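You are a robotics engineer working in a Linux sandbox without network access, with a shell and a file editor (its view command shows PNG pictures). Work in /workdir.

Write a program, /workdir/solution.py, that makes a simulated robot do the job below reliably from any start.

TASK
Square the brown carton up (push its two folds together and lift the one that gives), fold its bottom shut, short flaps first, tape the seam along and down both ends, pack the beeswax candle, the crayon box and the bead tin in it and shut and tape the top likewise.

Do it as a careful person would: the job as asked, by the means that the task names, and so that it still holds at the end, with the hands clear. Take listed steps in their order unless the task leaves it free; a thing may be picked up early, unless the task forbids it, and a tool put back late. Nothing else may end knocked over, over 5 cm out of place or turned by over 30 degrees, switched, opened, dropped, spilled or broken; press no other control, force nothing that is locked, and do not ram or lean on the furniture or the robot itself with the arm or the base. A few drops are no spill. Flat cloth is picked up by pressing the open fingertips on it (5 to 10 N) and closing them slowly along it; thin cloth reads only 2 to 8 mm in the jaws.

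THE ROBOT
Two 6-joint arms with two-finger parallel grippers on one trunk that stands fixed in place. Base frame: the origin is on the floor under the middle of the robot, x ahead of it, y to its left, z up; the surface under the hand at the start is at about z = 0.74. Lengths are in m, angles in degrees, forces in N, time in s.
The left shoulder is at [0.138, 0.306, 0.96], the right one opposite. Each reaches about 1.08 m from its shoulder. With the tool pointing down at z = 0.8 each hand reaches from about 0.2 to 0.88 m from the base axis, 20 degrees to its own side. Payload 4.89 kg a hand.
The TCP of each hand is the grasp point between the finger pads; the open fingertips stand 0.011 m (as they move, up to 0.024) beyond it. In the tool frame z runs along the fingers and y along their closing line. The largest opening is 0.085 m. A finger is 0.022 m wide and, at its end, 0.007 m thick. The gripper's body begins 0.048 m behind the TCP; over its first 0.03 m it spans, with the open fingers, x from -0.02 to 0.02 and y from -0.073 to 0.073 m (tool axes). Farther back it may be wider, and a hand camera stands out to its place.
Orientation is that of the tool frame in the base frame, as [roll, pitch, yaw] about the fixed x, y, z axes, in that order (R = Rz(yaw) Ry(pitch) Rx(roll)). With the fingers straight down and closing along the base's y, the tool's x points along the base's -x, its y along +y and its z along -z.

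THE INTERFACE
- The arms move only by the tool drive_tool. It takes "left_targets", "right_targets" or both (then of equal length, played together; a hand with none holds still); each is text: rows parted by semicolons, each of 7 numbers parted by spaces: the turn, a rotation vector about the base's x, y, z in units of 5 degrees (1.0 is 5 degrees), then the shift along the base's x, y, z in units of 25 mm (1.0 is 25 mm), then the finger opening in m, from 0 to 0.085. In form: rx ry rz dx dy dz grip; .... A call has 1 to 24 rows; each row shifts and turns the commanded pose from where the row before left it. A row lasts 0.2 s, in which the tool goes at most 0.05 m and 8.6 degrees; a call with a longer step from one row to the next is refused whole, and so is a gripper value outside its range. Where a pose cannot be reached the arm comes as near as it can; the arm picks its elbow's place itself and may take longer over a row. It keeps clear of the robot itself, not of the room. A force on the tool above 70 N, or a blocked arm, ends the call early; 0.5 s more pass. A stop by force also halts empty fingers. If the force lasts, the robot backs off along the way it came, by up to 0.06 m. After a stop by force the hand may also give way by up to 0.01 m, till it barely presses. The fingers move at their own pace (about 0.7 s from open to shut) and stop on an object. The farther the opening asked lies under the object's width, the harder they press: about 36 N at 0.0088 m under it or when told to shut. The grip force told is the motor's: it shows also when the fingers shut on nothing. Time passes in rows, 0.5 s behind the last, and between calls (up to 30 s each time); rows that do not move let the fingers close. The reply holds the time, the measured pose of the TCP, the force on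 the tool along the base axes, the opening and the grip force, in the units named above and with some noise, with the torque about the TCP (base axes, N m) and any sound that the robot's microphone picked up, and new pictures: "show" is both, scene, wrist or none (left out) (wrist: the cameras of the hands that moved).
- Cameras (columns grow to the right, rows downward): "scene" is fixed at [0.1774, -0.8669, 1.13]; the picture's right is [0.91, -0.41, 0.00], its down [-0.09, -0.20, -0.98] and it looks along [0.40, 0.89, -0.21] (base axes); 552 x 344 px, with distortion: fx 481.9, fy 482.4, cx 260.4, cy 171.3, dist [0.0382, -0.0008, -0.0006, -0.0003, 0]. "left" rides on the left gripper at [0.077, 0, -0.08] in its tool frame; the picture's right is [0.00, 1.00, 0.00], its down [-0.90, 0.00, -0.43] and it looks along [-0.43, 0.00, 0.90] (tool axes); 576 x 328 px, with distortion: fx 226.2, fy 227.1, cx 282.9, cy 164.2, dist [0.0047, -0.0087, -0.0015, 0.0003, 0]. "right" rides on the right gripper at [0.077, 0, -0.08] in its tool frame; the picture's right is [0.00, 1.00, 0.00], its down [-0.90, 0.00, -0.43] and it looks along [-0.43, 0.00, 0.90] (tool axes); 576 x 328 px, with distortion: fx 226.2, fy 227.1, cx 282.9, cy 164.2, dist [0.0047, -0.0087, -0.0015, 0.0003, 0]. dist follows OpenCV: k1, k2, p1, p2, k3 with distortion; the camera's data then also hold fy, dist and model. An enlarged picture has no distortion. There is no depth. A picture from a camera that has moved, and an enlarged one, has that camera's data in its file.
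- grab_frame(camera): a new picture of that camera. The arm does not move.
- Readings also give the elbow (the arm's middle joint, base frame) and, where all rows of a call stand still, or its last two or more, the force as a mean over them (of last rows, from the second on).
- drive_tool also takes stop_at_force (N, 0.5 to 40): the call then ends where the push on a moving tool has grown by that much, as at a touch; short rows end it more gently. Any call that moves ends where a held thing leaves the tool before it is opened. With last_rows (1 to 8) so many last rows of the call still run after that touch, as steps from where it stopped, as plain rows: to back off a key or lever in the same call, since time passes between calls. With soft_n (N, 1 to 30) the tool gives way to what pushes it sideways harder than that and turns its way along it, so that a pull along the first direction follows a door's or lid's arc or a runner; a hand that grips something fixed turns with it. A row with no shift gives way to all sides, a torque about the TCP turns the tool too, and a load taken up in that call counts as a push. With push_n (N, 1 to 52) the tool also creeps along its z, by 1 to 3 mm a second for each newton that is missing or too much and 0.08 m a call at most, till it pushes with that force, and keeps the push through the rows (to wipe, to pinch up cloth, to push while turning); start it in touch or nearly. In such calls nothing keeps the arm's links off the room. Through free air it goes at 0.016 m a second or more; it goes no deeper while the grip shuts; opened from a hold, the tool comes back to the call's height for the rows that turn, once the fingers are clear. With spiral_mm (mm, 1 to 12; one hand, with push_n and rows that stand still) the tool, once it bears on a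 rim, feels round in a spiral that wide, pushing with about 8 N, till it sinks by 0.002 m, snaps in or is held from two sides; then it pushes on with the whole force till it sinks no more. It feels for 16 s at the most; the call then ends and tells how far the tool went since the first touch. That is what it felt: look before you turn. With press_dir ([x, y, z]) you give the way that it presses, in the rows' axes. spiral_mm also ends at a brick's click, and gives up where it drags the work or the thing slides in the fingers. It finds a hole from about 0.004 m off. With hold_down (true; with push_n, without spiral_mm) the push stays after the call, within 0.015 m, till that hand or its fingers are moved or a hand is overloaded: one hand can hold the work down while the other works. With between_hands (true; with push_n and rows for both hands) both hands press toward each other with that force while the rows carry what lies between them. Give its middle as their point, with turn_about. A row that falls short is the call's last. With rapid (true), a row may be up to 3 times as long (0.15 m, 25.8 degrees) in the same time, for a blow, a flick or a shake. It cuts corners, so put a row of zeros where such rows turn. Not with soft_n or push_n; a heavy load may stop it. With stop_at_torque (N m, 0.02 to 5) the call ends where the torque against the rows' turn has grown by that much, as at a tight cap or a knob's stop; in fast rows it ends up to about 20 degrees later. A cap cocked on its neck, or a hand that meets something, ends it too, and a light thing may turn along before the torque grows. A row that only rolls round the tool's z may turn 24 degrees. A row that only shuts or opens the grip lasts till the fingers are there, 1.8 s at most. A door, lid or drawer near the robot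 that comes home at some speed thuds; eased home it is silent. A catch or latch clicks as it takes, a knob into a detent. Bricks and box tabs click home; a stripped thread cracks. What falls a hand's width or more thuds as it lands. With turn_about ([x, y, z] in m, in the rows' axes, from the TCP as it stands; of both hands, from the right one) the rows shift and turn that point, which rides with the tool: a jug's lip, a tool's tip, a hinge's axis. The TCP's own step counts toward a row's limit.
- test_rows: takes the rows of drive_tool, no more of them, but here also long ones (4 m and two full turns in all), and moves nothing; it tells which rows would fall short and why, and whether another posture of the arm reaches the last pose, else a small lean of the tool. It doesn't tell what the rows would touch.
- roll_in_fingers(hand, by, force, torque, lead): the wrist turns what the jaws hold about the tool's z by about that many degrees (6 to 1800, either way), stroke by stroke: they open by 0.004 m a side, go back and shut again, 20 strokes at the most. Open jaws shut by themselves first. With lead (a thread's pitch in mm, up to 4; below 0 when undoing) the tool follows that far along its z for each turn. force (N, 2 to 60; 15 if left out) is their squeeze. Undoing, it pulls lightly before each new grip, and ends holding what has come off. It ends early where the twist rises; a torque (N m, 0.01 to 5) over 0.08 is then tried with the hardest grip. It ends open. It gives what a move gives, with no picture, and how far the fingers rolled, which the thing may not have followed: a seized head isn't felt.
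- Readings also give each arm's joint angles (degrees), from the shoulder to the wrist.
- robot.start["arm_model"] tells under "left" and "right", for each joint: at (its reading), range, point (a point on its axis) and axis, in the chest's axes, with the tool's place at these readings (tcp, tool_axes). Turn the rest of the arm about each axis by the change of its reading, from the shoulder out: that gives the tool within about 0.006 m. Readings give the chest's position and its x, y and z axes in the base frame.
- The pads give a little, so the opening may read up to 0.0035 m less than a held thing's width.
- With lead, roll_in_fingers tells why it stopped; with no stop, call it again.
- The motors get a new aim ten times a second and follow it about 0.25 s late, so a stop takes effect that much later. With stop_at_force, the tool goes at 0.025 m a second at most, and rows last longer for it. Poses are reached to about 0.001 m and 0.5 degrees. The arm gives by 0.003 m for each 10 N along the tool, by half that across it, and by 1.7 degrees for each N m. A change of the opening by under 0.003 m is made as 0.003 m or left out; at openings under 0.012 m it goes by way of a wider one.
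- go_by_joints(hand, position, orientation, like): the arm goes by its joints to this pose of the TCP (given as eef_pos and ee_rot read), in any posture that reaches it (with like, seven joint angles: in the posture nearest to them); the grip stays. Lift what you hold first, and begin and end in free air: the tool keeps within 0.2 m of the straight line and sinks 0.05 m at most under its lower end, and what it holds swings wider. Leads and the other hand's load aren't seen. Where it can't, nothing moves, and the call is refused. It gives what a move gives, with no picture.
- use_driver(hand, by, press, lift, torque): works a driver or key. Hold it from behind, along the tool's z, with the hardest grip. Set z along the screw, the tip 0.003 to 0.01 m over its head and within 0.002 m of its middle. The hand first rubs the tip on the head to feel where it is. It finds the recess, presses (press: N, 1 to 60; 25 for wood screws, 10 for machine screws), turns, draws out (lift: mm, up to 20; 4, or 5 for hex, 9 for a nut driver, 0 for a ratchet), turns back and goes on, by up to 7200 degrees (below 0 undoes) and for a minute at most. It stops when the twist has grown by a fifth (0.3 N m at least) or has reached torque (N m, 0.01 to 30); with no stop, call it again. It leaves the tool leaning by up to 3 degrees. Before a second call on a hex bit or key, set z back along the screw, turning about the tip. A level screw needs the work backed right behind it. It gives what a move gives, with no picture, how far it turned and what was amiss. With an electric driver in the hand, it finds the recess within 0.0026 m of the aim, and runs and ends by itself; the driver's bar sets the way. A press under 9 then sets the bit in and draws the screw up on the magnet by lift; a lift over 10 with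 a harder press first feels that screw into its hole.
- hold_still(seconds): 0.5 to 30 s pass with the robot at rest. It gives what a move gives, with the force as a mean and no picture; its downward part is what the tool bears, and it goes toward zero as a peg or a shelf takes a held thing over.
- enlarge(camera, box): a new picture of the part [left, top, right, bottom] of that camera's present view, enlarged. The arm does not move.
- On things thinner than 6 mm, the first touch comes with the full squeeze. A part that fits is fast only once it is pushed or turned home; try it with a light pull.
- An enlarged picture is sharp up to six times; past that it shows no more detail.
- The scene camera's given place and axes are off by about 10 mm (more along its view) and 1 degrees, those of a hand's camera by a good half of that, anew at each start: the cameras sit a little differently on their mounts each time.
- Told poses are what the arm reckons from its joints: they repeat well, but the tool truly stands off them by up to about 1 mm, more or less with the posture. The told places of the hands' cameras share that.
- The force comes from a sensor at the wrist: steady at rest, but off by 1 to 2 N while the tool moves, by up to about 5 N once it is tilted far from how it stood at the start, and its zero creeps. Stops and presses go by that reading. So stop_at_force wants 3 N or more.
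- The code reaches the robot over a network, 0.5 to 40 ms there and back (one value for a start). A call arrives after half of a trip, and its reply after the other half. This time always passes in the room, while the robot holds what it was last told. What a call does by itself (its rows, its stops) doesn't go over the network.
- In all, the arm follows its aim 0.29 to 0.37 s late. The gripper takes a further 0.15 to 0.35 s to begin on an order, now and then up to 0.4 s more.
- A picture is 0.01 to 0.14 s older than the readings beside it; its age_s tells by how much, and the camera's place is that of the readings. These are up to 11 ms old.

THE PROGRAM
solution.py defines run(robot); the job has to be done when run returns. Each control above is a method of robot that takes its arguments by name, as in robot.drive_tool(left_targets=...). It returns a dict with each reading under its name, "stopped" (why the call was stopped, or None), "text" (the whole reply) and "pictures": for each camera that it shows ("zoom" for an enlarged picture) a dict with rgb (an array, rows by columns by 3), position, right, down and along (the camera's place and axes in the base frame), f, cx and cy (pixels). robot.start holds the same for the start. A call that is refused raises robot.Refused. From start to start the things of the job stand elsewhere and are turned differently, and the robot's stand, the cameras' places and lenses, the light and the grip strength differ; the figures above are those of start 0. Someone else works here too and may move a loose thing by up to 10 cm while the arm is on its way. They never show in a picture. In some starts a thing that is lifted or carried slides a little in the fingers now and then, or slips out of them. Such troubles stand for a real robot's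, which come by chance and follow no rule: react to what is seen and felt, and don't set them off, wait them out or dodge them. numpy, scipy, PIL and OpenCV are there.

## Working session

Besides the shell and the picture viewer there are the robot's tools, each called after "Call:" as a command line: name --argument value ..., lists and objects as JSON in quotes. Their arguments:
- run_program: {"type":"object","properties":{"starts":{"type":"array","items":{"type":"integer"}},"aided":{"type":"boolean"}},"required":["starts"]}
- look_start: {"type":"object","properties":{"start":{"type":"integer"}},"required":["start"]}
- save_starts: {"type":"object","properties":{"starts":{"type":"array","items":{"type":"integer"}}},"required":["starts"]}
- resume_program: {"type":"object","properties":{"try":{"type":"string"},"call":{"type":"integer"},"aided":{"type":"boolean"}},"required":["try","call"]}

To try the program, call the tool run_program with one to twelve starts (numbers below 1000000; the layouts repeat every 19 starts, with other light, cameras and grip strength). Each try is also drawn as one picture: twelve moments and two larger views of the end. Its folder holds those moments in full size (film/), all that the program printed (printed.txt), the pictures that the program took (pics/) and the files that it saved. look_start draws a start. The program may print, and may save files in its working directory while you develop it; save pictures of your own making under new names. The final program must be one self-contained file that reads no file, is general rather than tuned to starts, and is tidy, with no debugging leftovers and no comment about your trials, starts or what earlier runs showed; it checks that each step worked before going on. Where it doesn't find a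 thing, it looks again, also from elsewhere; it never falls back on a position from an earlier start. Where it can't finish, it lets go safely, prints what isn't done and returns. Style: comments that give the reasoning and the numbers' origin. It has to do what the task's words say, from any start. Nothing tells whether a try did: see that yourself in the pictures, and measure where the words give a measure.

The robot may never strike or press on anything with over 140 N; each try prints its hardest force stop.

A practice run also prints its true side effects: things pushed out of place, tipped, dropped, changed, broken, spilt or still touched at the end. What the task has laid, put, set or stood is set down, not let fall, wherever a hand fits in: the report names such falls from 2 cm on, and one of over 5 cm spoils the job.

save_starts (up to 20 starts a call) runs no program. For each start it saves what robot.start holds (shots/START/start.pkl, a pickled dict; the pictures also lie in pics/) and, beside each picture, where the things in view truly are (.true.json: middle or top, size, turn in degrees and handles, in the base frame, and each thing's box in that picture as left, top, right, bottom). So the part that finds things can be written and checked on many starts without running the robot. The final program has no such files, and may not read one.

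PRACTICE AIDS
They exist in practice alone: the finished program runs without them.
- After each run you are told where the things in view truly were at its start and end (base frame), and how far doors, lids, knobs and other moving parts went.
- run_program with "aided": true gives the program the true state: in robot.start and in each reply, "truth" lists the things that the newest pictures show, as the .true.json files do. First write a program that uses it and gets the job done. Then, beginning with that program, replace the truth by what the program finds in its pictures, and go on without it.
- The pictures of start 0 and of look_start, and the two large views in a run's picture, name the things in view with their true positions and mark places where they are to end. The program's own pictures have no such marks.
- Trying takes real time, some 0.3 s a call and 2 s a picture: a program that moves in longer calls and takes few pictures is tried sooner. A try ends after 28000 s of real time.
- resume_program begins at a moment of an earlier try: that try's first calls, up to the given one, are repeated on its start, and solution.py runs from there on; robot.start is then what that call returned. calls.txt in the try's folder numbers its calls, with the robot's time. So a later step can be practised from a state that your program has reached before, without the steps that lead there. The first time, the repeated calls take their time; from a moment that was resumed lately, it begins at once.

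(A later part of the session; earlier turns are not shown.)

```bash
cd /workdir; cat dev/hook.py; cat mk.sh res.sh; cat dev/e24.py
```

```text
# ---- development hooks
import pickle,time,traceback,zlib,base64,os
np.set_printoptions(precision=4,suppress=True,linewidth=250)
LOG=open('log.txt','w')
def say(*a): print(*a,file=LOG,flush=True)
STATE=None; FIRST=0
class Spy:
    def __init__(s,robot): s.r=robot; s.start=robot.start; s.Refused=robot.Refused; s.pics=[]; s.truth={}; s.n=FIRST; s.t=0; s.new={}; s.note(robot.start,'start')
    def note(s,r,name):
        t=r.get('truth')
        if t:
            if isinstance(t,dict): t=t.get('things',t)
            for k in t: s.truth[k['name']]=k; s.new[k['name']]=k
        for c,p in r.get('pictures',{}).items():
            s.pics.append(dict(p,cam=c,n=s.n,tag=name,truth={k['name']:k for k in t or []},reading={k:v for k,v in r.items() if 'eef' in k or 'ee_rot' in k}))
        s.t=r.get('time_s',s.t)
        for l in r['text'].split('\n'):
            if l.startswith('heard') or 'out of reach' in l: say('   ',s.n,l[:200])
        if r.get('stopped'): say('   ',s.n,r['stopped'][:100])
    def __getattr__(s,name):
        def f(**kw):
            r=getattr(s.r,name)(**kw); s.n+=1; s.note(r,name); return r
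        return f
    def state(s,job):
        d={k:v for k,v in job.__dict__.items() if k not in('arms','eyes','room')}; d['places']={t.name:p for t,p in job.places.items()}; d['lies']={t.name:LIES[t].index(l) for t,l in job.lies.items()}; d['packed']=[t.name for t in job.packed]
        return dict(job=d,room=job.room.__dict__ if job.room else None,loads={h:(t.name,p) for h,(t,p) in job.arms.loads.items()},cams={h:(c.error,c.gains) for h,c in job.eyes.cameras.items()},aim=job.arms.aim)
    def dump(s,job): pickle.dump(dict(s.state(job),pics=s.pics,truth=s.truth),open('survey.pkl','wb'))
def carton_truth(T):
    o=''
    for k,v in sorted(T.items()):
        if 'now' in v and 'carton' in k: o+=f"{k[13:].replace(' flap','').replace(' bottom','B').replace(' top','T').replace(' wall','W')}={v['now']:.0f} "
    c=T.get('brown carton')
    if c: o+=f"c={c['centre']} yaw={c['yaw']} tilt={c.get('tilt')}"
    return o
def fmt(x):
    if isinstance(x,dict): return {k:fmt(v) for k,v in x.items()}
    if isinstance(x,(list,tuple)): return [fmt(v) for v in x]
    if isinstance(x,np.ndarray): return np.round(x.astype(float),4).tolist()
    return round(float(x),4) if isinstance(x,(float,np.floating)) else x
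def log(*a):
    say(f'[{SPY.n} t={SPY.t:.0f}]',*map(fmt,a))
    if SPY.new and a[0] in('carton','flat'): say('      true:',carton_truth(SPY.new)); SPY.new={}
    if a[0].startswith('STEP'):
        st=SPY.state(JOB)
        if st['room']: st['room']={k:v for k,v in st['room'].items()}
        open(f'state_{SPY.n}.pkz','wb').write(zlib.compress(pickle.dumps(st)))
def tr(tag='',cams='scene'):
    SPY.new={}
    for c in cams.split(): SPY.grab_frame(camera=c)
    say(f'   [{SPY.n}] {tag} true:',carton_truth(SPY.new))
def rep(tag=''):
    a=JOB.arms; o=f'[{SPY.n} t={SPY.t:.0f}] {tag}'
    f=lambda a,n=1:','.join('%.*f'%(n,x) for x in a)
    for h in HANDS:
        p,R=a.pose(h); o+=f' |{h[0]} p={f(p,4)} e={f((p-a.aim[h][0])*1000)} a={apart(a.pose(h),a.aim[h])[1]:.1f} F={f(a.force(h))} w={a.width(h)*1000:.1f}'
    say(o)
def restore(st):
    job=Job.__new__(Job); job.arms=Arms(SPY); job.eyes=Eyes.__new__(Eyes); job.eyes.robot,job.eyes.arms,job.eyes.cameras=SPY,job.arms,{}
    for h,(e,g) in st['cams'].items():
        c=job.eyes.cameras[h]=Camera.__new__(Camera); c.error,c.gains,c.features,c.pairs=e,g,[],[]
    job.room=Room.__new__(Room); job.room.__dict__.update(st['room']); job.__dict__.update(dict(gun_home=None,state=None,shape=None,packed=[],lies={}),**st['job']); N={t.name:t for t in LIES}; job.lies={t:LIES[t][job.lies.get(t.name,0)] for t in LIES}; job.packed=[N[n] for n in job.packed]; job.arms.loads={h:(N[n],p) for h,(n,p) in st.get('loads',{}).items()}; job.places={t:job.places[t.name] for t in (FLAT,GUN,*GOODS)}
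    for h in HANDS: job.arms.aim[h]=st['aim'][h] if 'aim' in st and apart(st['aim'][h],job.arms.pose(h))[0]<0.008 else (*job.arms.pose(h),min(0.085,round(job.arms.width(h),3)))
    return job
def run(robot):
    global SPY,JOB
    SPY=Spy(robot); JOB=restore(pickle.loads(zlib.decompress(base64.b64decode(STATE)))) if STATE else Job(SPY)
    try: main(JOB)
    except Exception: say('\n'.join(l for l in traceback.format_exc().split('\n') if 'File' in l or not l.startswith(' '))[-700:]); print(traceback.format_exc()[-200:])
    finally: SPY.dump(JOB)
def gun_in_hand():
    t=SPY.new.get('blue tape gun')
    if not t: return ''
    p,R=JOB.arms.pose('right'); T=USUAL_HOLD[1]@R.T; c=T@(np.array(t['centre'])-p)+GRIP; h=T@(np.array(t['handles'][0])-p)+GRIP
    return 'gun c=%s handle=%s roller_z=%.1f'%(np.round(c*1000,1),np.round(h*1000,1),1000*(c[2]+(c[2]-h[2])*1.5))
def probe(tag,hand=None):
    tr(tag,hand or 'scene'); t=SPY.new.get('blue tape gun',{}); say('      ',gun_in_hand(),t.get('centre'),t.get('yaw'),t.get('tilt')); rep()
BEGIN=None; END=None
def main(job):
    steps=job.steps(); names=[n[0] for n in steps]
    for step in steps[names.index(BEGIN) if BEGIN else 0:]:
        if step[0]==END: break
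        if job.room: log('STEP',step[0])
        job.do(*step)
    job.park(*HANDS); log('DONE'); print('DONE')
#!/bin/bash
cd /workdir; cat src/*.py "$@" > solution.py; python -m py_compile solution.py
#!/bin/bash
# res.sh try call [statefile|-] experiment.py : builds solution.py for a resume
cd /workdir
python - "$@" > dev/_state.py <<'PY'
import sys,pickle,zlib,base64,glob,os
t,n,f=sys.argv[1:4]
if f=='-':
    c=[(int(p.split('_')[-1][:-4]),p) for p in glob.glob(f'runs/{t}/state_*.pkz')]; c=[x for x in c if x[0]<=int(n)]
    f=max(c)[1] if c else f'runs/{t}/survey.pkl'
if f.endswith('pkz'): b=open(f,'rb').read()
else:
    d=pickle.load(open(f,'rb')); b=zlib.compress(pickle.dumps({k:d[k] for k in('job','room','cams')}))
print(f'FIRST={n}\nSTATE="{base64.b64encode(b).decode()}"'); print('state from',f,file=sys.stderr)
PY
./mk.sh dev/hook.py dev/_state.py "${@:4}"
def main(job):
    job.state='bottom folded'; job.room.mark_gun(None); job.gun_home=job.places[GUN]
    job.arms.aim['right']=(*job.arms.pose('right'),0.0)
    job.arms.loads['right']=GUN,None
    job.recover()
    log('STEP recovered')
    for step in job.steps()[4:6]: job.do(*step)
```

```bash
cd /workdir && cat src/a_geom.py src/b_arm.py
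```

```text
import contextlib
import itertools
import re
from functools import partial

import cv2
import numpy as np
from scipy.optimize import least_squares
from scipy.spatial.transform import Rotation

X, Y, Z = np.eye(3)
TABLE = 0.74            # height of the work surface, from the robot's description
HANDS = ('left', 'right')


class Failed(Exception):
    """A step that could not be finished."""


class OutOfReach(Failed):
    """A hand that has fallen short of its goal."""


def unit(v):
    v = np.asarray(v, float)
    return v / np.linalg.norm(v)


def cos(deg):
    return np.cos(np.radians(deg))


def sin(deg):
    return np.sin(np.radians(deg))


def wrap(deg):
    return (deg + 180) % 360 - 180


def heading(v):
    return np.degrees(np.arctan2(v[1], v[0]))


def level(deg):
    """The level unit vector with this heading."""
    return np.array([cos(deg), sin(deg), 0.0])


def turn(axis, deg):
    return Rotation.from_rotvec(unit(axis) * np.radians(deg)).as_matrix()


def ramp(x, low, high):
    return np.clip((x - low) / (high - low), 0, 1)


def tool(z, x):
    """Tool orientation with the fingers along z and the camera's side towards x."""
    z = unit(z)
    x = unit(x - z * (x @ z))
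    return np.column_stack([x, np.cross(z, x), z])


def leaning(towards, deg):
    """Fingers down, their tips swung by deg to a level direction; the camera is on the other side."""
    return tool(sin(deg) * towards - cos(deg) * Z, -towards)


def placed(pose, points):
    """Points of a thing that stands at pose = (x, y, heading), in the base frame."""
    c, s = cos(pose[2]), sin(pose[2])
    return np.asarray(points) @ np.array([[c, s, 0], [-s, c, 0], [0, 0, 1]]) + [pose[0], pose[1], TABLE]


def all_placed(poses, points):
    """The same for many poses at once."""
    turns = Rotation.from_euler('z', poses[:, 2:], degrees=True).as_matrix()
    return np.einsum('fij,nj->fni', turns, points) + (poses * [1, 1, 0] + TABLE * Z)[:, None]


def box(xs, ys, zs):
    return np.array(list(itertools.product(xs, ys, zs)), float)


def drum(x, y, radius, zs):
    return np.array([[x + radius * cos(a), y + radius * sin(a), z] for a in range(0, 360, 10) for z in zs])


# ---------------------------------------------------------------- the arms
# Link lengths, offsets and joint ranges are those of robot.start['arm_model'].

SIDE = {'left': 1, 'right': -1}
BASE = {hand: np.array([0.06, 0.42 * side, 0.96]) for hand, side in SIDE.items()}


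def tip(opening):
    """How far the fingertips stand beyond the TCP; they swing forward as they shut."""
    return np.interp(opening, (0, 0.03, 0.05, 0.07, 0.085), (0.024, 0.0235, 0.021, 0.016, 0.011))


def posture(hand, p, R):
    """The arm at a tool pose, or at a stack of them.

    Returns how many degrees it keeps from its joints' ends, from full stretch and from a straight
    wrist (below 0: out of reach), the last joint's angle, and ten points along the arm from the wrist back.
    """
    def dot(a, b):
        return (a * b).sum(axis=-1)

    def flat_unit(angle):
        return np.stack([np.cos(angle), np.sin(angle), 0 * angle], axis=-1)

    side, x, z = -SIDE[hand], R[..., 0], R[..., 2]
    wrist = p - 0.242 * z
    w = wrist - BASE[hand]
    radius = np.hypot(w[..., 0], w[..., 1])
    pan = np.arctan2(w[..., 1], w[..., 0]) - side * np.arcsin(0.134 / np.maximum(radius, 0.134))
    out, across = flat_unit(pan), flat_unit(pan + np.pi / 2)
    link = np.cross(z, across) + 1e-9
    link /= np.linalg.norm(link, axis=-1, keepdims=True)
    r, h = dot(w - 0.1 * link, out), (w - 0.1 * link)[..., 2]
    bend = (r * r + h * h - 0.425 ** 2 - 0.392 ** 2) / (2 * 0.425 * 0.392)
    elbow = np.arccos(np.clip(bend, -1, 1))
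    shoulder = np.arctan2(r, h) - np.arctan2(0.392 * np.sin(elbow), 0.425 + 0.392 * np.cos(elbow))
    pitch = (np.degrees(shoulder + elbow - np.arctan2(-link[..., 2], dot(link, out))) + 76) % 360 - 76
    swing = np.degrees(np.arccos(np.clip(side * dot(z, across), -1, 1)))
    roll = np.degrees(np.arctan2(dot(np.cross(x, link), z), -dot(link, x)))
    elbow = np.degrees(elbow) - 100 * np.maximum(bend - 1, 0)
    spare = np.min([elbow - 10, 2 * (158 - elbow), 400 * (radius - 0.17), pitch + 60, 267 - pitch,
                    swing - 5, 175 - swing, 172 - np.abs(roll)], axis=0)
    offset, upper = side * 0.134 * across, 0.425 * (np.sin(shoulder)[..., None] * out + np.cos(shoulder)[..., None] * Z)
    forearm_end = wrist - 0.1 * link - offset
    balls = [wrist, wrist - 0.1 * link] + [forearm_end + (BASE[hand] + upper - forearm_end) * k for k in (0, 0.3, 0.6)]
    balls += [BASE[hand] + offset + upper * k for k in (1, 0.66, 0.33, 0)] + [BASE[hand] + 0 * upper]
    return spare, roll, np.stack(balls, axis=-2)


def slack(hand, p, R):
    return posture(hand, p, R)[0]


def between(a, b, share):
    rotation = Rotation.from_matrix(b[1] @ a[1].T).as_rotvec()
    return a[0] + (b[0] - a[0]) * share, Rotation.from_rotvec(rotation * share).as_matrix() @ a[1]


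def apart(a, b):
    """Distance and angle between two poses."""
    return np.linalg.norm(b[0] - a[0]), np.degrees(Rotation.from_matrix(b[1] @ a[1].T).magnitude())


def even_way(hand, a, b):
    """Rows on the straight way from a to b along which the last joint turns evenly, not through its end."""
    first, last = (posture(hand, *pose[:2])[1] for pose in (a, b))
    axis = np.cross(a[1][:, 2], b[1][:, 2])
    swing = np.degrees(np.arctan2(np.linalg.norm(axis), a[1][:, 2] @ b[1][:, 2]))
    way = [a]
    for share in np.arange(1, 13) / 12:
        p, R = a[0] + (b[0] - a[0]) * share, turn(axis + 1e-12, swing * share) @ a[1]
        way.append((p, R @ turn(Z, first + (last - first) * share - posture(hand, p, R)[1])))
    steps = np.cumsum([0] + [max(d / 0.045, angle / 8, 1e-6) for d, angle in map(apart, way, way[1:])])
    marks = np.interp(np.linspace(0, steps[-1], int(steps[-1] * 1.05) + 2)[1:-1], steps, range(13))
    return [(*between(way[int(m)], way[int(m) + 1], m % 1), b[2]) for m in marks] + [b]


class Arms:
    """Moves the hands through goals (position, orientation, opening) given in the base frame."""

    def __init__(self, robot):
        self.robot, self.reading = robot, robot.start
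        self.aim = {hand: (*self.pose(hand), 0.085) for hand in HANDS}
        self.loads = {}         # for a hand that carries something: that thing, and the pose that puts it back
        self.rips = 0           # how often tape has been heard to come off the roll

    def pose(self, hand):
        return (np.array(self.reading[hand + '_eef_pos']),
                Rotation.from_euler('xyz', self.reading[hand + '_ee_rot'], degrees=True).as_matrix())

    def force(self, hand):
        return np.array(self.reading[hand + '_ft_force'])

    def width(self, hand):
        return self.reading[hand + '_gripper_width']

    def holds(self, hand):
        return self.width(hand) > self.aim[hand][2] + 0.002

    def take_pose(self, hand):
        self.aim[hand] = (*self.pose(hand), self.aim[hand][2])

    def move(self, speed=0.045, spin=8.0, rest=0, **named):
        """Take the named hands through their goals in step, at most speed (m) and spin (degrees) a row.

        Other named arguments go to drive_tool. Returns True if the move ended at a touch. The robot also
        stops when a hand leaves a thing that it merely pressed; then the move is taken up again.
        """
        goals = {hand: named.pop(hand) for hand in HANDS if hand in named}
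        goals = {hand: g if isinstance(g, list) else [g] for hand, g in goals.items()}
        count = max(map(len, goals.values()))
        left = [{hand: g[min(k, len(g) - 1)] for hand, g in goals.items()} for k in range(count)]
        left += left[-1:] * rest
        while left:
            rows, now = [], {hand: self.aim[hand] for hand in goals}
            for k, goal in enumerate(left):
                steps = max(max(d / speed, angle / spin) for d, angle in (apart(now[h], goal[h]) for h in goals))
                steps = max(1, int(np.ceil(steps - 1e-6)))
                rows += [(k + (i == steps), {h: (*between(now[h], goal[h], i / steps), goal[h][2]) for h in goals})
                         for i in range(1, steps + 1)]
                now = goal
            rows = rows[:24]
            stopped = self.drive([row for _, row in rows], named)
            if stopped and self.loads:
                self.reading = self.robot.hold_still(seconds=0.5)       # empty fingers shut meanwhile
            for hand, (thing, _) in self.loads.items():
                if not self.holds(hand):
                    raise Failed(f'the {thing.name} has slipped out of the fingers')
            if not stopped:
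                left = left[rows[-1][0]:]
            elif 'as much as was asked' in stopped:
                return True
            elif 'left the tool' not in stopped:
                raise Failed(stopped)
            else:
                row = re.search(r'row (\d+)', stopped)
                left = left[min(rows[int(row[1]) - 1 if row else -1][0], len(left) - 1):]

    def drive(self, rows, options):
        texts = {}
        for hand in rows[0]:
            lines = []
            for row in rows:
                (p0, R0, _), (p, R, opening) = self.aim[hand], row[hand]
                step = np.r_[np.degrees(Rotation.from_matrix(R @ R0.T).as_rotvec()) / 5, (p - p0) / 0.025, opening]
                lines.append(' '.join(f'{v:.5f}' for v in step))
                self.aim[hand] = row[hand]
            texts[hand + '_targets'] = '; '.join(lines)
        self.reading = self.robot.drive_tool(**texts, **options)
        self.rips += len(re.findall(r'\brip\b', self.reading['text']))
        if self.reading['stopped']:         # a stop sets both hands' aims to where they are
            for hand in HANDS:
                self.take_pose(hand)
            return self.reading['stopped']
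        short = [hand for hand in rows[0] if hand + ' hand out of reach' in self.reading['text'] and self.off_aim(hand)]
        for hand in short:
            self.take_pose(hand)
        if short:
            raise OutOfReach(f'the {short[0]} hand does not reach its goal')

    def off_aim(self, hand):
        distance, angle = apart(self.pose(hand), self.aim[hand])
        return distance > 0.004 or angle > 1.5

    def travel(self, **goals):
        """Take the hands through free air, where they may have to turn far.

        An arm that gives way to the other one falls short, and goes on from there.
        """
        for attempts_left in (2, 1, 0):
            try:
                return self.move(**{hand: even_way(hand, self.aim[hand], goals[hand]) for hand in goals})
            except OutOfReach:
                if not attempts_left:
                    raise

    def set_opening(self, hand, opening):
        self.move(**{hand: (*self.aim[hand][:2], opening)}, rest=1)

    def rise(self, hand, height, speed=0.03):
        """Go straight up to this height over the table, or as far up as the arm reaches."""
        p, R, opening = self.aim[hand]
        by = max(np.linspace(max(TABLE + height - p[2], 0), 0, 12), key=lambda h: min(slack(hand, p + h * Z, R), 4))
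        self.move(speed, **{hand: (p + by * Z, R, opening)})
```

```bash
cd /workdir && cat src/d_things.py src/e_look.py src/f_room.py
```

```text
# ---------------------------------------------------------------- the things
# Sizes are in m, in each thing's own frame, with z from the table top.

WARM, COLD, LIGHT = (1, -1, 0), (-0.7, -0.3, 1), (0, 1, 0)      # colour mixes for fit()


def rectangle(x, y, rim=0.0):
    """A rectangle of these half sizes, or else the band of width rim around it."""
    if rim:
        return lambda u, v: rectangle(x + rim, y + rim)(u, v) & ~rectangle(x, y)(u, v)
    return lambda u, v: (np.abs(u) < x) & (np.abs(v) < y)


def ring(inner, outer, x=0.0, y=0.0):
    return lambda u, v: (np.hypot(u - x, v - y) >= inner) & (np.hypot(u - x, v - y) < outer)


class Thing:
    """What a thing looks like: patches of colour at the height of its top, and solids."""

    def __init__(self, name, top, reach, patches, solids, headings=(0,), width=None):
        self.name, self.top, self.reach, self.width = name, top, reach, width
        self.patches, self.solids, self.headings = patches, solids, headings

    def model(self, pose):
        """A fourth number of the pose, if there is one, is the height that the thing stands on."""
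        return [(placed(pose, solid + sum(pose[3:]) * Z), mix) for solid, mix in self.solids]


# The flat carton: x runs from its left fold to its right one. The flaps are 4 mm narrower than the walls.
FLAT = Thing('flat carton', 0.01, 0.25,
             [('tan', 0.6, rectangle(0.18, 0.12)), ('green', 0.4, rectangle(0.19, 0.13, 0.02))],
             [(box((-0.1865, 0.1865), (-0.05, 0.05), (0.001, 0.009)), WARM),
              (box((-0.182, 0.182), (-0.1255, 0.1255), (0.001, 0.011)), WARM)], range(-180, 0, 5))

# The tape gun lies on its side: x runs from the handle's end to the roller, the roll is to the left.
GUN = Thing('tape gun', 0.05, 0.17,
            [('blue', 0.35, ring(0, 0.034, 0.036, 0.011)), ('tan', 0.25, ring(0.04, 0.051, 0.036, 0.011)),
             ('blue', 0.4, lambda u, v: rectangle(0.055, 0.009)(u + 0.092, v + 0.0175))],
            [(box((-0.153, -0.03), (-0.028, -0.007), (0.012, 0.046)), COLD),
             (drum(0.036, 0.011, 0.038, (0.054,)), COLD)], range(-180, 180, 6), width=0.022)

# On its other side it shows the metal plate, which leaves an arc of the roll to be seen; the handle's end is down.
GUN_FLIPPED = Thing('tape gun', 0.045, 0.17,
                    [('tan', 0.35, lambda u, v: ring(0.04, 0.051, 0.036, -0.011)(u, v) & (v < -0.03)),
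                     ('green', -0.15, lambda u, v: rectangle(0.05, 0.02)(u - 0.02, v)),
                     ('blue', 0.5, lambda u, v: rectangle(0.05, 0.009)(u + 0.097, v - 0.0185))],
                    [(box((-0.153, -0.04), (0.008, 0.029), (0.004, 0.038)) @ turn(Y, 4) + 0.007 * Z, COLD)],
                    range(-180, 180, 6), width=0.022)

GUN_BODY = [box((-0.153, 0), (-0.029, -0.006), (0,)), drum(0.036, 0.011, 0.052, (0,)),
            np.r_[drum(0.141, -0.048, 0.013, (0,)), drum(0.06, -0.01, 0.03, (0,))]]       # seen from above

BOARD = 0.008   # thickness of the board that the three things lie on
CANDLE = Thing('beeswax candle', BOARD + 0.035, 0.05,
               [('yellow', 0.5, ring(0, 0.023)), ('yellow', -0.3, ring(0.034, 0.046)), ('tan', -0.2, ring(0.034, 0.046))],
               [(drum(0, 0, 0.025, (0, 0.035)), (0, 1, -1))], width=0.05)
CRAYONS = Thing('crayon box', BOARD + 0.03, 0.07,
                [('white', 0.5, rectangle(0.041, 0.023)), ('white', -0.5, rectangle(0.046, 0.029, 0.012))],
                [(box((-0.0425, 0.0425), (-0.025, 0.025), (0.03,)), LIGHT)], range(0, 180, 6), width=0.05)
TIN = Thing('bead tin', BOARD + 0.03, 0.05,
            [('purple', 0.5, ring(0, 0.025)), ('purple', -0.5, ring(0.036, 0.048))],
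            [(drum(0, 0, 0.027, (0, 0.03)), (0, -1, 1))], width=0.054)
GOODS = CANDLE, CRAYONS, TIN

# The ways that each thing may lie after a fall.
LIES = {GUN: (GUN, GUN_FLIPPED), CANDLE: (CANDLE,), CRAYONS: (CRAYONS,), TIN: (TIN,)}


# The leaflet's foot: x points to its back. It is an A3 sheet that leans back by 27 degrees.
LEAFLET = Thing('leaflet', 0.0, 0.27,
                [('white', 0.5, lambda u, v: rectangle(0.015, 0.205)(u - 0.018, v)),
                 ('white', -0.5, lambda u, v: rectangle(0.015, 0.205, 0.03)(u - 0.018, v) & (u < 0.02))],
                [], range(-80, 81, 4))
FLAT_OUTLINE = np.array([[x, y, 0] for x in np.linspace(-0.1865, 0.1865, 13) for y in np.linspace(-0.1255, 0.1255, 9)
                         if abs(x) > 0.18 or abs(y) > 0.12])


# The carton: its flaps hinge 0.1117 and 0.0767 from its middle and are 0.075 long. The long flaps'
# hinges (the rim) lie 0.101 apart, the short flaps' 4 mm inside that at either end.
HALF_LENGTH, HALF_WIDTH = 0.1117, 0.0767
RIM = {'bottom': 0.177, 'top': 0.103}       # its height when that end is up
FOOT = box((-0.114, 0, 0.114), (-0.0785, 0.0785), (0,))


def standing(end):
    """Model of the carton with this end up: pose, skew, and the left, right, near and far flaps' angles."""
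    def model(numbers):
        solids = [box((-0.114, 0.114), (-0.0785, 0.0785), (0.002, RIM[end]))]
        for inward, angle in zip((-Y, Y, X, -X), numbers[4:]):
            out, half, drop = (HALF_WIDTH, 0.107, 0) if inward[1] else (HALF_LENGTH, 0.072, 0.004)
            axes = [np.cross(Z, inward), sin(angle) * inward + cos(angle) * Z, sin(angle) * Z - cos(angle) * inward]
            solids.append(box((-half, half), (0, 0.075), (-0.0015, 0.002)) @ axes + (RIM[end] - drop) * Z - out * inward)
        return [(placed(numbers, s + s[:, 1:2] * sin(numbers[3]) * X), WARM) for s in solids]
    return model


def lying(far):
    """Model of the carton on a short wall, reaching from 0.126 before its walls' middle to far behind it."""
    def model(numbers):
        solid = box((-0.126, far), (-0.0785, 0.0785), (0.001, 0.226))
        return [(placed(numbers, solid + solid[:, 2:] * (sin(numbers[3]) * Y + (cos(numbers[3]) - 1) * Z)), WARM)]
    return model


# For each state of the carton: its model, the height to look at, the model's further numbers, and their spread.
# Lying open it leans over by its own weight; folded long flaps spring back half way.
STATES = {'squared': (lying(0.126), 0.13, [19], [5]), 'on its end': (lying(0.0555), 0.13, [0], [2])}
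for _end in RIM:
    STATES[_end + ' open'] = standing(_end), RIM[_end] - 0.02, [0, 0, 0, 0, 0], [3, 5, 5, 5, 5]
    STATES[_end + ' folded'] = standing(_end), RIM[_end] - 0.02, [0, 48, 46, 87, 87], [2, 6, 6, 1, 1]
    STATES[_end + ' shut'] = standing(_end), RIM[_end] - 0.02, [0, 90, 90, 90, 90], [2, 1, 1, 1, 1]

# ---------------------------------------------------------------- finding things

class Eyes:
    """Takes the hands' cameras to where they see a thing, and measures it."""

    def __init__(self, robot, arms):
        self.robot, self.arms = robot, arms
        self.cameras = {hand: Camera(robot.start['pictures'][hand]) for hand in HANDS}
        self.first = [View(robot.start['pictures'][hand], self.cameras[hand]) for hand in HANDS]

    def look(self, hand):
        if self.arms.off_aim(hand) and np.linalg.norm(self.arms.force(hand)) < 3:
            self.arms.take_pose(hand)       # the aim has drifted at a stop
        return View(self.robot.grab_frame(camera=hand)['pictures'][hand], self.cameras[hand])

    @staticmethod
    def viewpoint(hand, pose, height, distance, facing, lean=0.0):
        """A pose from which the part of the picture above the fingers shows a place from this distance."""
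        target = np.array([pose[0], pose[1], TABLE + height]) - 0.02 * level(facing)
        inward = np.cross((target - BASE[hand]) * [1, 1, 0], Z)
        options = []
        for extra in range(0, 61, 5):       # a far place is seen at a slant
            R = turn(inward, extra) @ leaning(level(facing), lean)
            options.append((target - (distance - 0.08) * R[:, 2], R, 0.085))
        return max(options, key=lambda o: min(slack(hand, *o[:2]), 15))

    def survey(self):
        """Find the carton, the gun and the goods roughly, and calibrate both cameras on the way."""
        views = list(self.first)
        starts = {hand: self.arms.pose(hand)[0] for hand in HANDS}
        facing = heading(np.cross(starts['left'] - starts['right'], Z))
        for shift in (-0.04 * X, 0.12 * X, 0.2 * Y, -0.2 * Y):
            self.arms.travel(**{hand: self.viewpoint(hand, starts[hand] + shift, 0, 0.5, facing) for hand in HANDS})
            views += [self.look(hand) for hand in HANDS]
            found = {t: search(views, t, sum(starts.values()) / 2, 0.75, t.headings) for t in (FLAT, GUN, TIN)}
            if all(score > 0.45 for _, score in found.values()):
                break
        else:
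            raise Failed('the carton, the tape gun and the goods are not all to be seen')
        flat, gun, tin = (found[t][0] for t in (FLAT, GUN, TIN))
        goods = search(views, CRAYONS, tin, 0.2, CRAYONS.headings)[0]
        facing = heading(goods - gun) - 90
        for turned, lean in ((60, 10), (-60, 0)):
            self.arms.travel(left=self.viewpoint('left', 0.6 * goods + 0.4 * flat, 0, 0.42, facing - turned, lean),
                             right=self.viewpoint('right', 0.65 * gun + 0.35 * flat, 0, 0.42, facing + turned, lean))
            views += [self.look(hand) for hand in HANDS]
        self.arms.travel(left=self.viewpoint('left', goods, 0.03, 0.3, facing),
                         right=self.viewpoint('right', gun - 0.03 * level(gun[2]), 0.03, 0.33, facing))
        views += [self.look(hand) for hand in HANDS]
        self.arms.travel(left=self.viewpoint('left', flat, 0, 0.4, facing))
        views.append(self.look('left'))
        for view in views:
            view.camera.calibrate(view)
        places = {FLAT: flat, GUN: gun}
        places.update({thing: np.r_[search(views, thing, goods, 0.2, thing.headings)[0], BOARD] for thing in GOODS})
        return views, {thing: self.measure(views, thing, place)[0] for thing, place in places.items()}

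    @staticmethod
    def measure(views, thing, near):
        """A thing's place, if it is within some 15 mm of this one, and whether it is truly there."""
        place, confirmed, _ = fit(views, thing.model, near, (0.02, 0.02, 8, 0.005)[:len(near)], (16, 10, 6, 3, 2))
        log('measure', thing.name, place, place - near, confirmed)
        return place, confirmed > 0.5

    def locate(self, thing, hand, near):
        """Find a thing that has been moved or has fallen: from above a place, then from all around that.

        Returns the way that it lies, and its place.
        """
        for shift in (0 * X, -0.1 * X, 0.12 * X, 0.25 * Y, -0.25 * Y):
            spot = near[:3] + shift
            self.arms.travel(**{hand: self.viewpoint(hand, spot, 0, 0.48, heading(spot - BASE[hand]))})
            views = [self.look(hand)]
            found = {lie: search(views, lie, spot, 0.25, lie.headings) for lie in LIES[thing]}
            lie = max(found, key=lambda lie: found[lie][1])
            log('locate', thing.name, list(found.values()))
            if found[lie][1] > 0.45:
                return lie, self.measure(views, lie, np.r_[found[lie][0], near[3:]])[0]
        raise Failed(f'the {thing.name} is not to be seen')

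    def look_aslant(self, frame, height, distance=0.43, lean=22):
        """Pictures of a place from its left and its right near corner, by the hands that are free."""
        hands = [hand for hand in HANDS if hand not in self.arms.loads]
        self.arms.travel(**{hand: self.viewpoint(hand, frame, height, distance, frame[2] - 55 * SIDE[hand], lean)
                            for hand in hands})
        return [self.look(hand) for hand in hands]


# ---------------------------------------------------------------- room to work

class Room:
    """The table as a map of what is free, and how easily the arms can take a pose over it."""
    LOW = 0.06      # the height of all that lies about: the gun is the thickest thing, 0.058

    def __init__(self, views, flat, gun):
        # A spot is free if any one picture shows the table there, or if the carton or the gun lies on it.
        self.cells = plan([], 0, flat, 0.9, ())[0]
        free = np.zeros(self.cells.shape[:2], np.uint8)
        for view in views:
            free |= view.read(view.colour['green'] * view.free, view.project(self.cells)) > 0.6
        self.draw(free, placed(flat, FLAT_OUTLINE * 1.02), 1)
        for solid in GUN_BODY:
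            self.draw(free, placed(gun, (solid[:, None] + drum(0, 0, 0.015, (0,))).reshape(-1, 3)), 1)
        free = cv2.morphologyEx(free, cv2.MORPH_OPEN, np.ones((2, 2), np.uint8))
        free = cv2.morphologyEx(free, cv2.MORPH_CLOSE, np.ones((3, 3), np.uint8))
        labels = cv2.connectedComponents(free)[1]
        free = np.uint8(labels == labels[len(free) // 2, len(free) // 2])
        table = cv2.fillConvexPoly(np.zeros_like(free), cv2.convexHull(cv2.findNonZero(free)), 1)
        self.to_edge = self.distances(table)
        self.free = free | (self.to_edge < 0.015)
        self.mark_gun(gun)
        leaflet, score = search(views, LEAFLET, flat, 0.55, LEAFLET.headings)
        self.leaflet = leaflet if score > 0.45 else None

    def mark_gun(self, pose):
        """Enter where the gun lies; None takes it off the map."""
        free = self.free.copy()
        for solid in GUN_BODY if pose is not None else ():
            self.draw(free, placed(pose, solid), 0)
        self.to_things = self.distances(free)

    @staticmethod
    def distances(inside):
        inside = np.uint8(inside)
        return STEP * (cv2.distanceTransform(inside, cv2.DIST_L2, 5) - cv2.distanceTransform(1 - inside, cv2.DIST_L2, 5))

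    def index(self, points):
        return np.int32(np.clip(np.round((points[..., :2] - self.cells[0, 0, :2]) / STEP), 0, len(self.cells) - 1))

    def draw(self, layer, points, value):
        cv2.fillConvexPoly(layer, cv2.convexHull(self.index(points)), value)

    def lookup(self, layer, points):
        index = self.index(points)
        return layer[index[..., 1], index[..., 0]]

    def gaps(self, points, low=LOW):
        """How far these points are from the leaflet and from the low things on the table."""
        height = points[..., 2] - TABLE
        beside, above = self.lookup(self.to_things, points), height - low
        gaps = np.where(above > 0, np.hypot(np.maximum(beside, 0), above), beside)
        if self.leaflet is not None:
            u, v, _ = np.moveaxis((points - [*self.leaflet[:2], 0]) @ turn(Z, self.leaflet[2]), -1, 0)
            out = np.array([sin(27) * height - cos(27) * u, np.abs(v) - 0.21, height - 0.265, u - 0.2])
            gaps = np.minimum(gaps, np.linalg.norm(np.maximum(out, 0), axis=0) + np.minimum(out.max(axis=0), 0))
        return gaps

    def ease(self, frames, why=None, load=None, gaps=None, **ways):
        """For each frame (x, y, heading), how easily the hands take these poses, given in that frame.

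        1 stands for 15 degrees to spare in every joint and 15 mm around the arms; below 0 it can't be done.
        """
        frames = np.atleast_2d(frames)
        turns = Rotation.from_euler('z', frames[:, 2:], degrees=True).as_matrix()
        scores, arms = {}, []
        for hand, way in ways.items():
            p = all_placed(frames, [g[0] for g in way])
            R = turns[:, None] @ np.array([g[1] for g in way])
            spare, _, arm = posture(hand, p, R)
            own = np.array([gripper(g[2]) + (load if load and hand == 'right' else []) for g in way])
            balls = np.concatenate([p[:, :, None] + np.einsum('fnij,nkj->fnki', R, own[..., :3]), arm], axis=2)
            radii = np.r_[own[0, :, 3], [0.06] * 3, [0.05] * 2, 0.105, 0.08, 0.08, 0.085, 0.095]     # the last five with the robot's own margin
            arms.append((balls, radii))
            x, y, z = np.moveaxis(balls[:, :, :-7], -1, 0)
            trunk = np.minimum(np.hypot(x, y) - 0.08, np.hypot(np.maximum(x - 0.15, 0), np.maximum(z - 0.8, 0)))
            scores[hand + ' reach'] = spare / 15
            scores[hand + ' things'] = ((gaps or self.gaps)(balls) - radii).min(axis=2) / 0.015
            scores[hand + ' table'] = (balls[:, :, 4:, 2] - TABLE - radii[4:]).min(axis=2) / 0.015
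            scores[hand + ' trunk'] = (trunk - radii[:-7]).min(axis=2) / 0.015
            scores[hand + ' itself'] = between_balls(balls[:, :, :-9], radii[:-9], balls[:, :, -4:], radii[-4:]) / 0.015
        if len(arms) == 2:
            (left, left_radii), (right, right_radii) = arms
            scores['arms'] = np.minimum(between_balls(left[:, :, -10:], left_radii[-10:], right, right_radii),
                                        between_balls(left, left_radii, right[:, :, -10:], right_radii[-10:])) / 0.015
        if why is not None: why.update({k: v[0] for k, v in scores.items()})
        return np.min([score.min(axis=1) for score in scores.values()], axis=0)


def gripper(opening):
    """Balls (x, y, z, radius) in the tool frame that stand for fingertips, knuckles, body and camera."""
    y = opening / 2
    return [(0, side * at, z, r) for at, z, r in ((y + 0.003, tip(opening) - 0.008, 0.012), (0.3 * y + 0.042, -0.05, 0.02))
            for side in (1, -1)] + [(-0.01, 0, -0.1, 0.045), (0, 0, -0.17, 0.045), (0.08, 0, -0.1, 0.028)]


def between_balls(a, a_radii, b, b_radii):
    return (np.linalg.norm(a[..., None, :] - b[..., None, :, :], axis=-1) - a_radii[:, None] - b_radii).min(axis=(-1, -2))
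```

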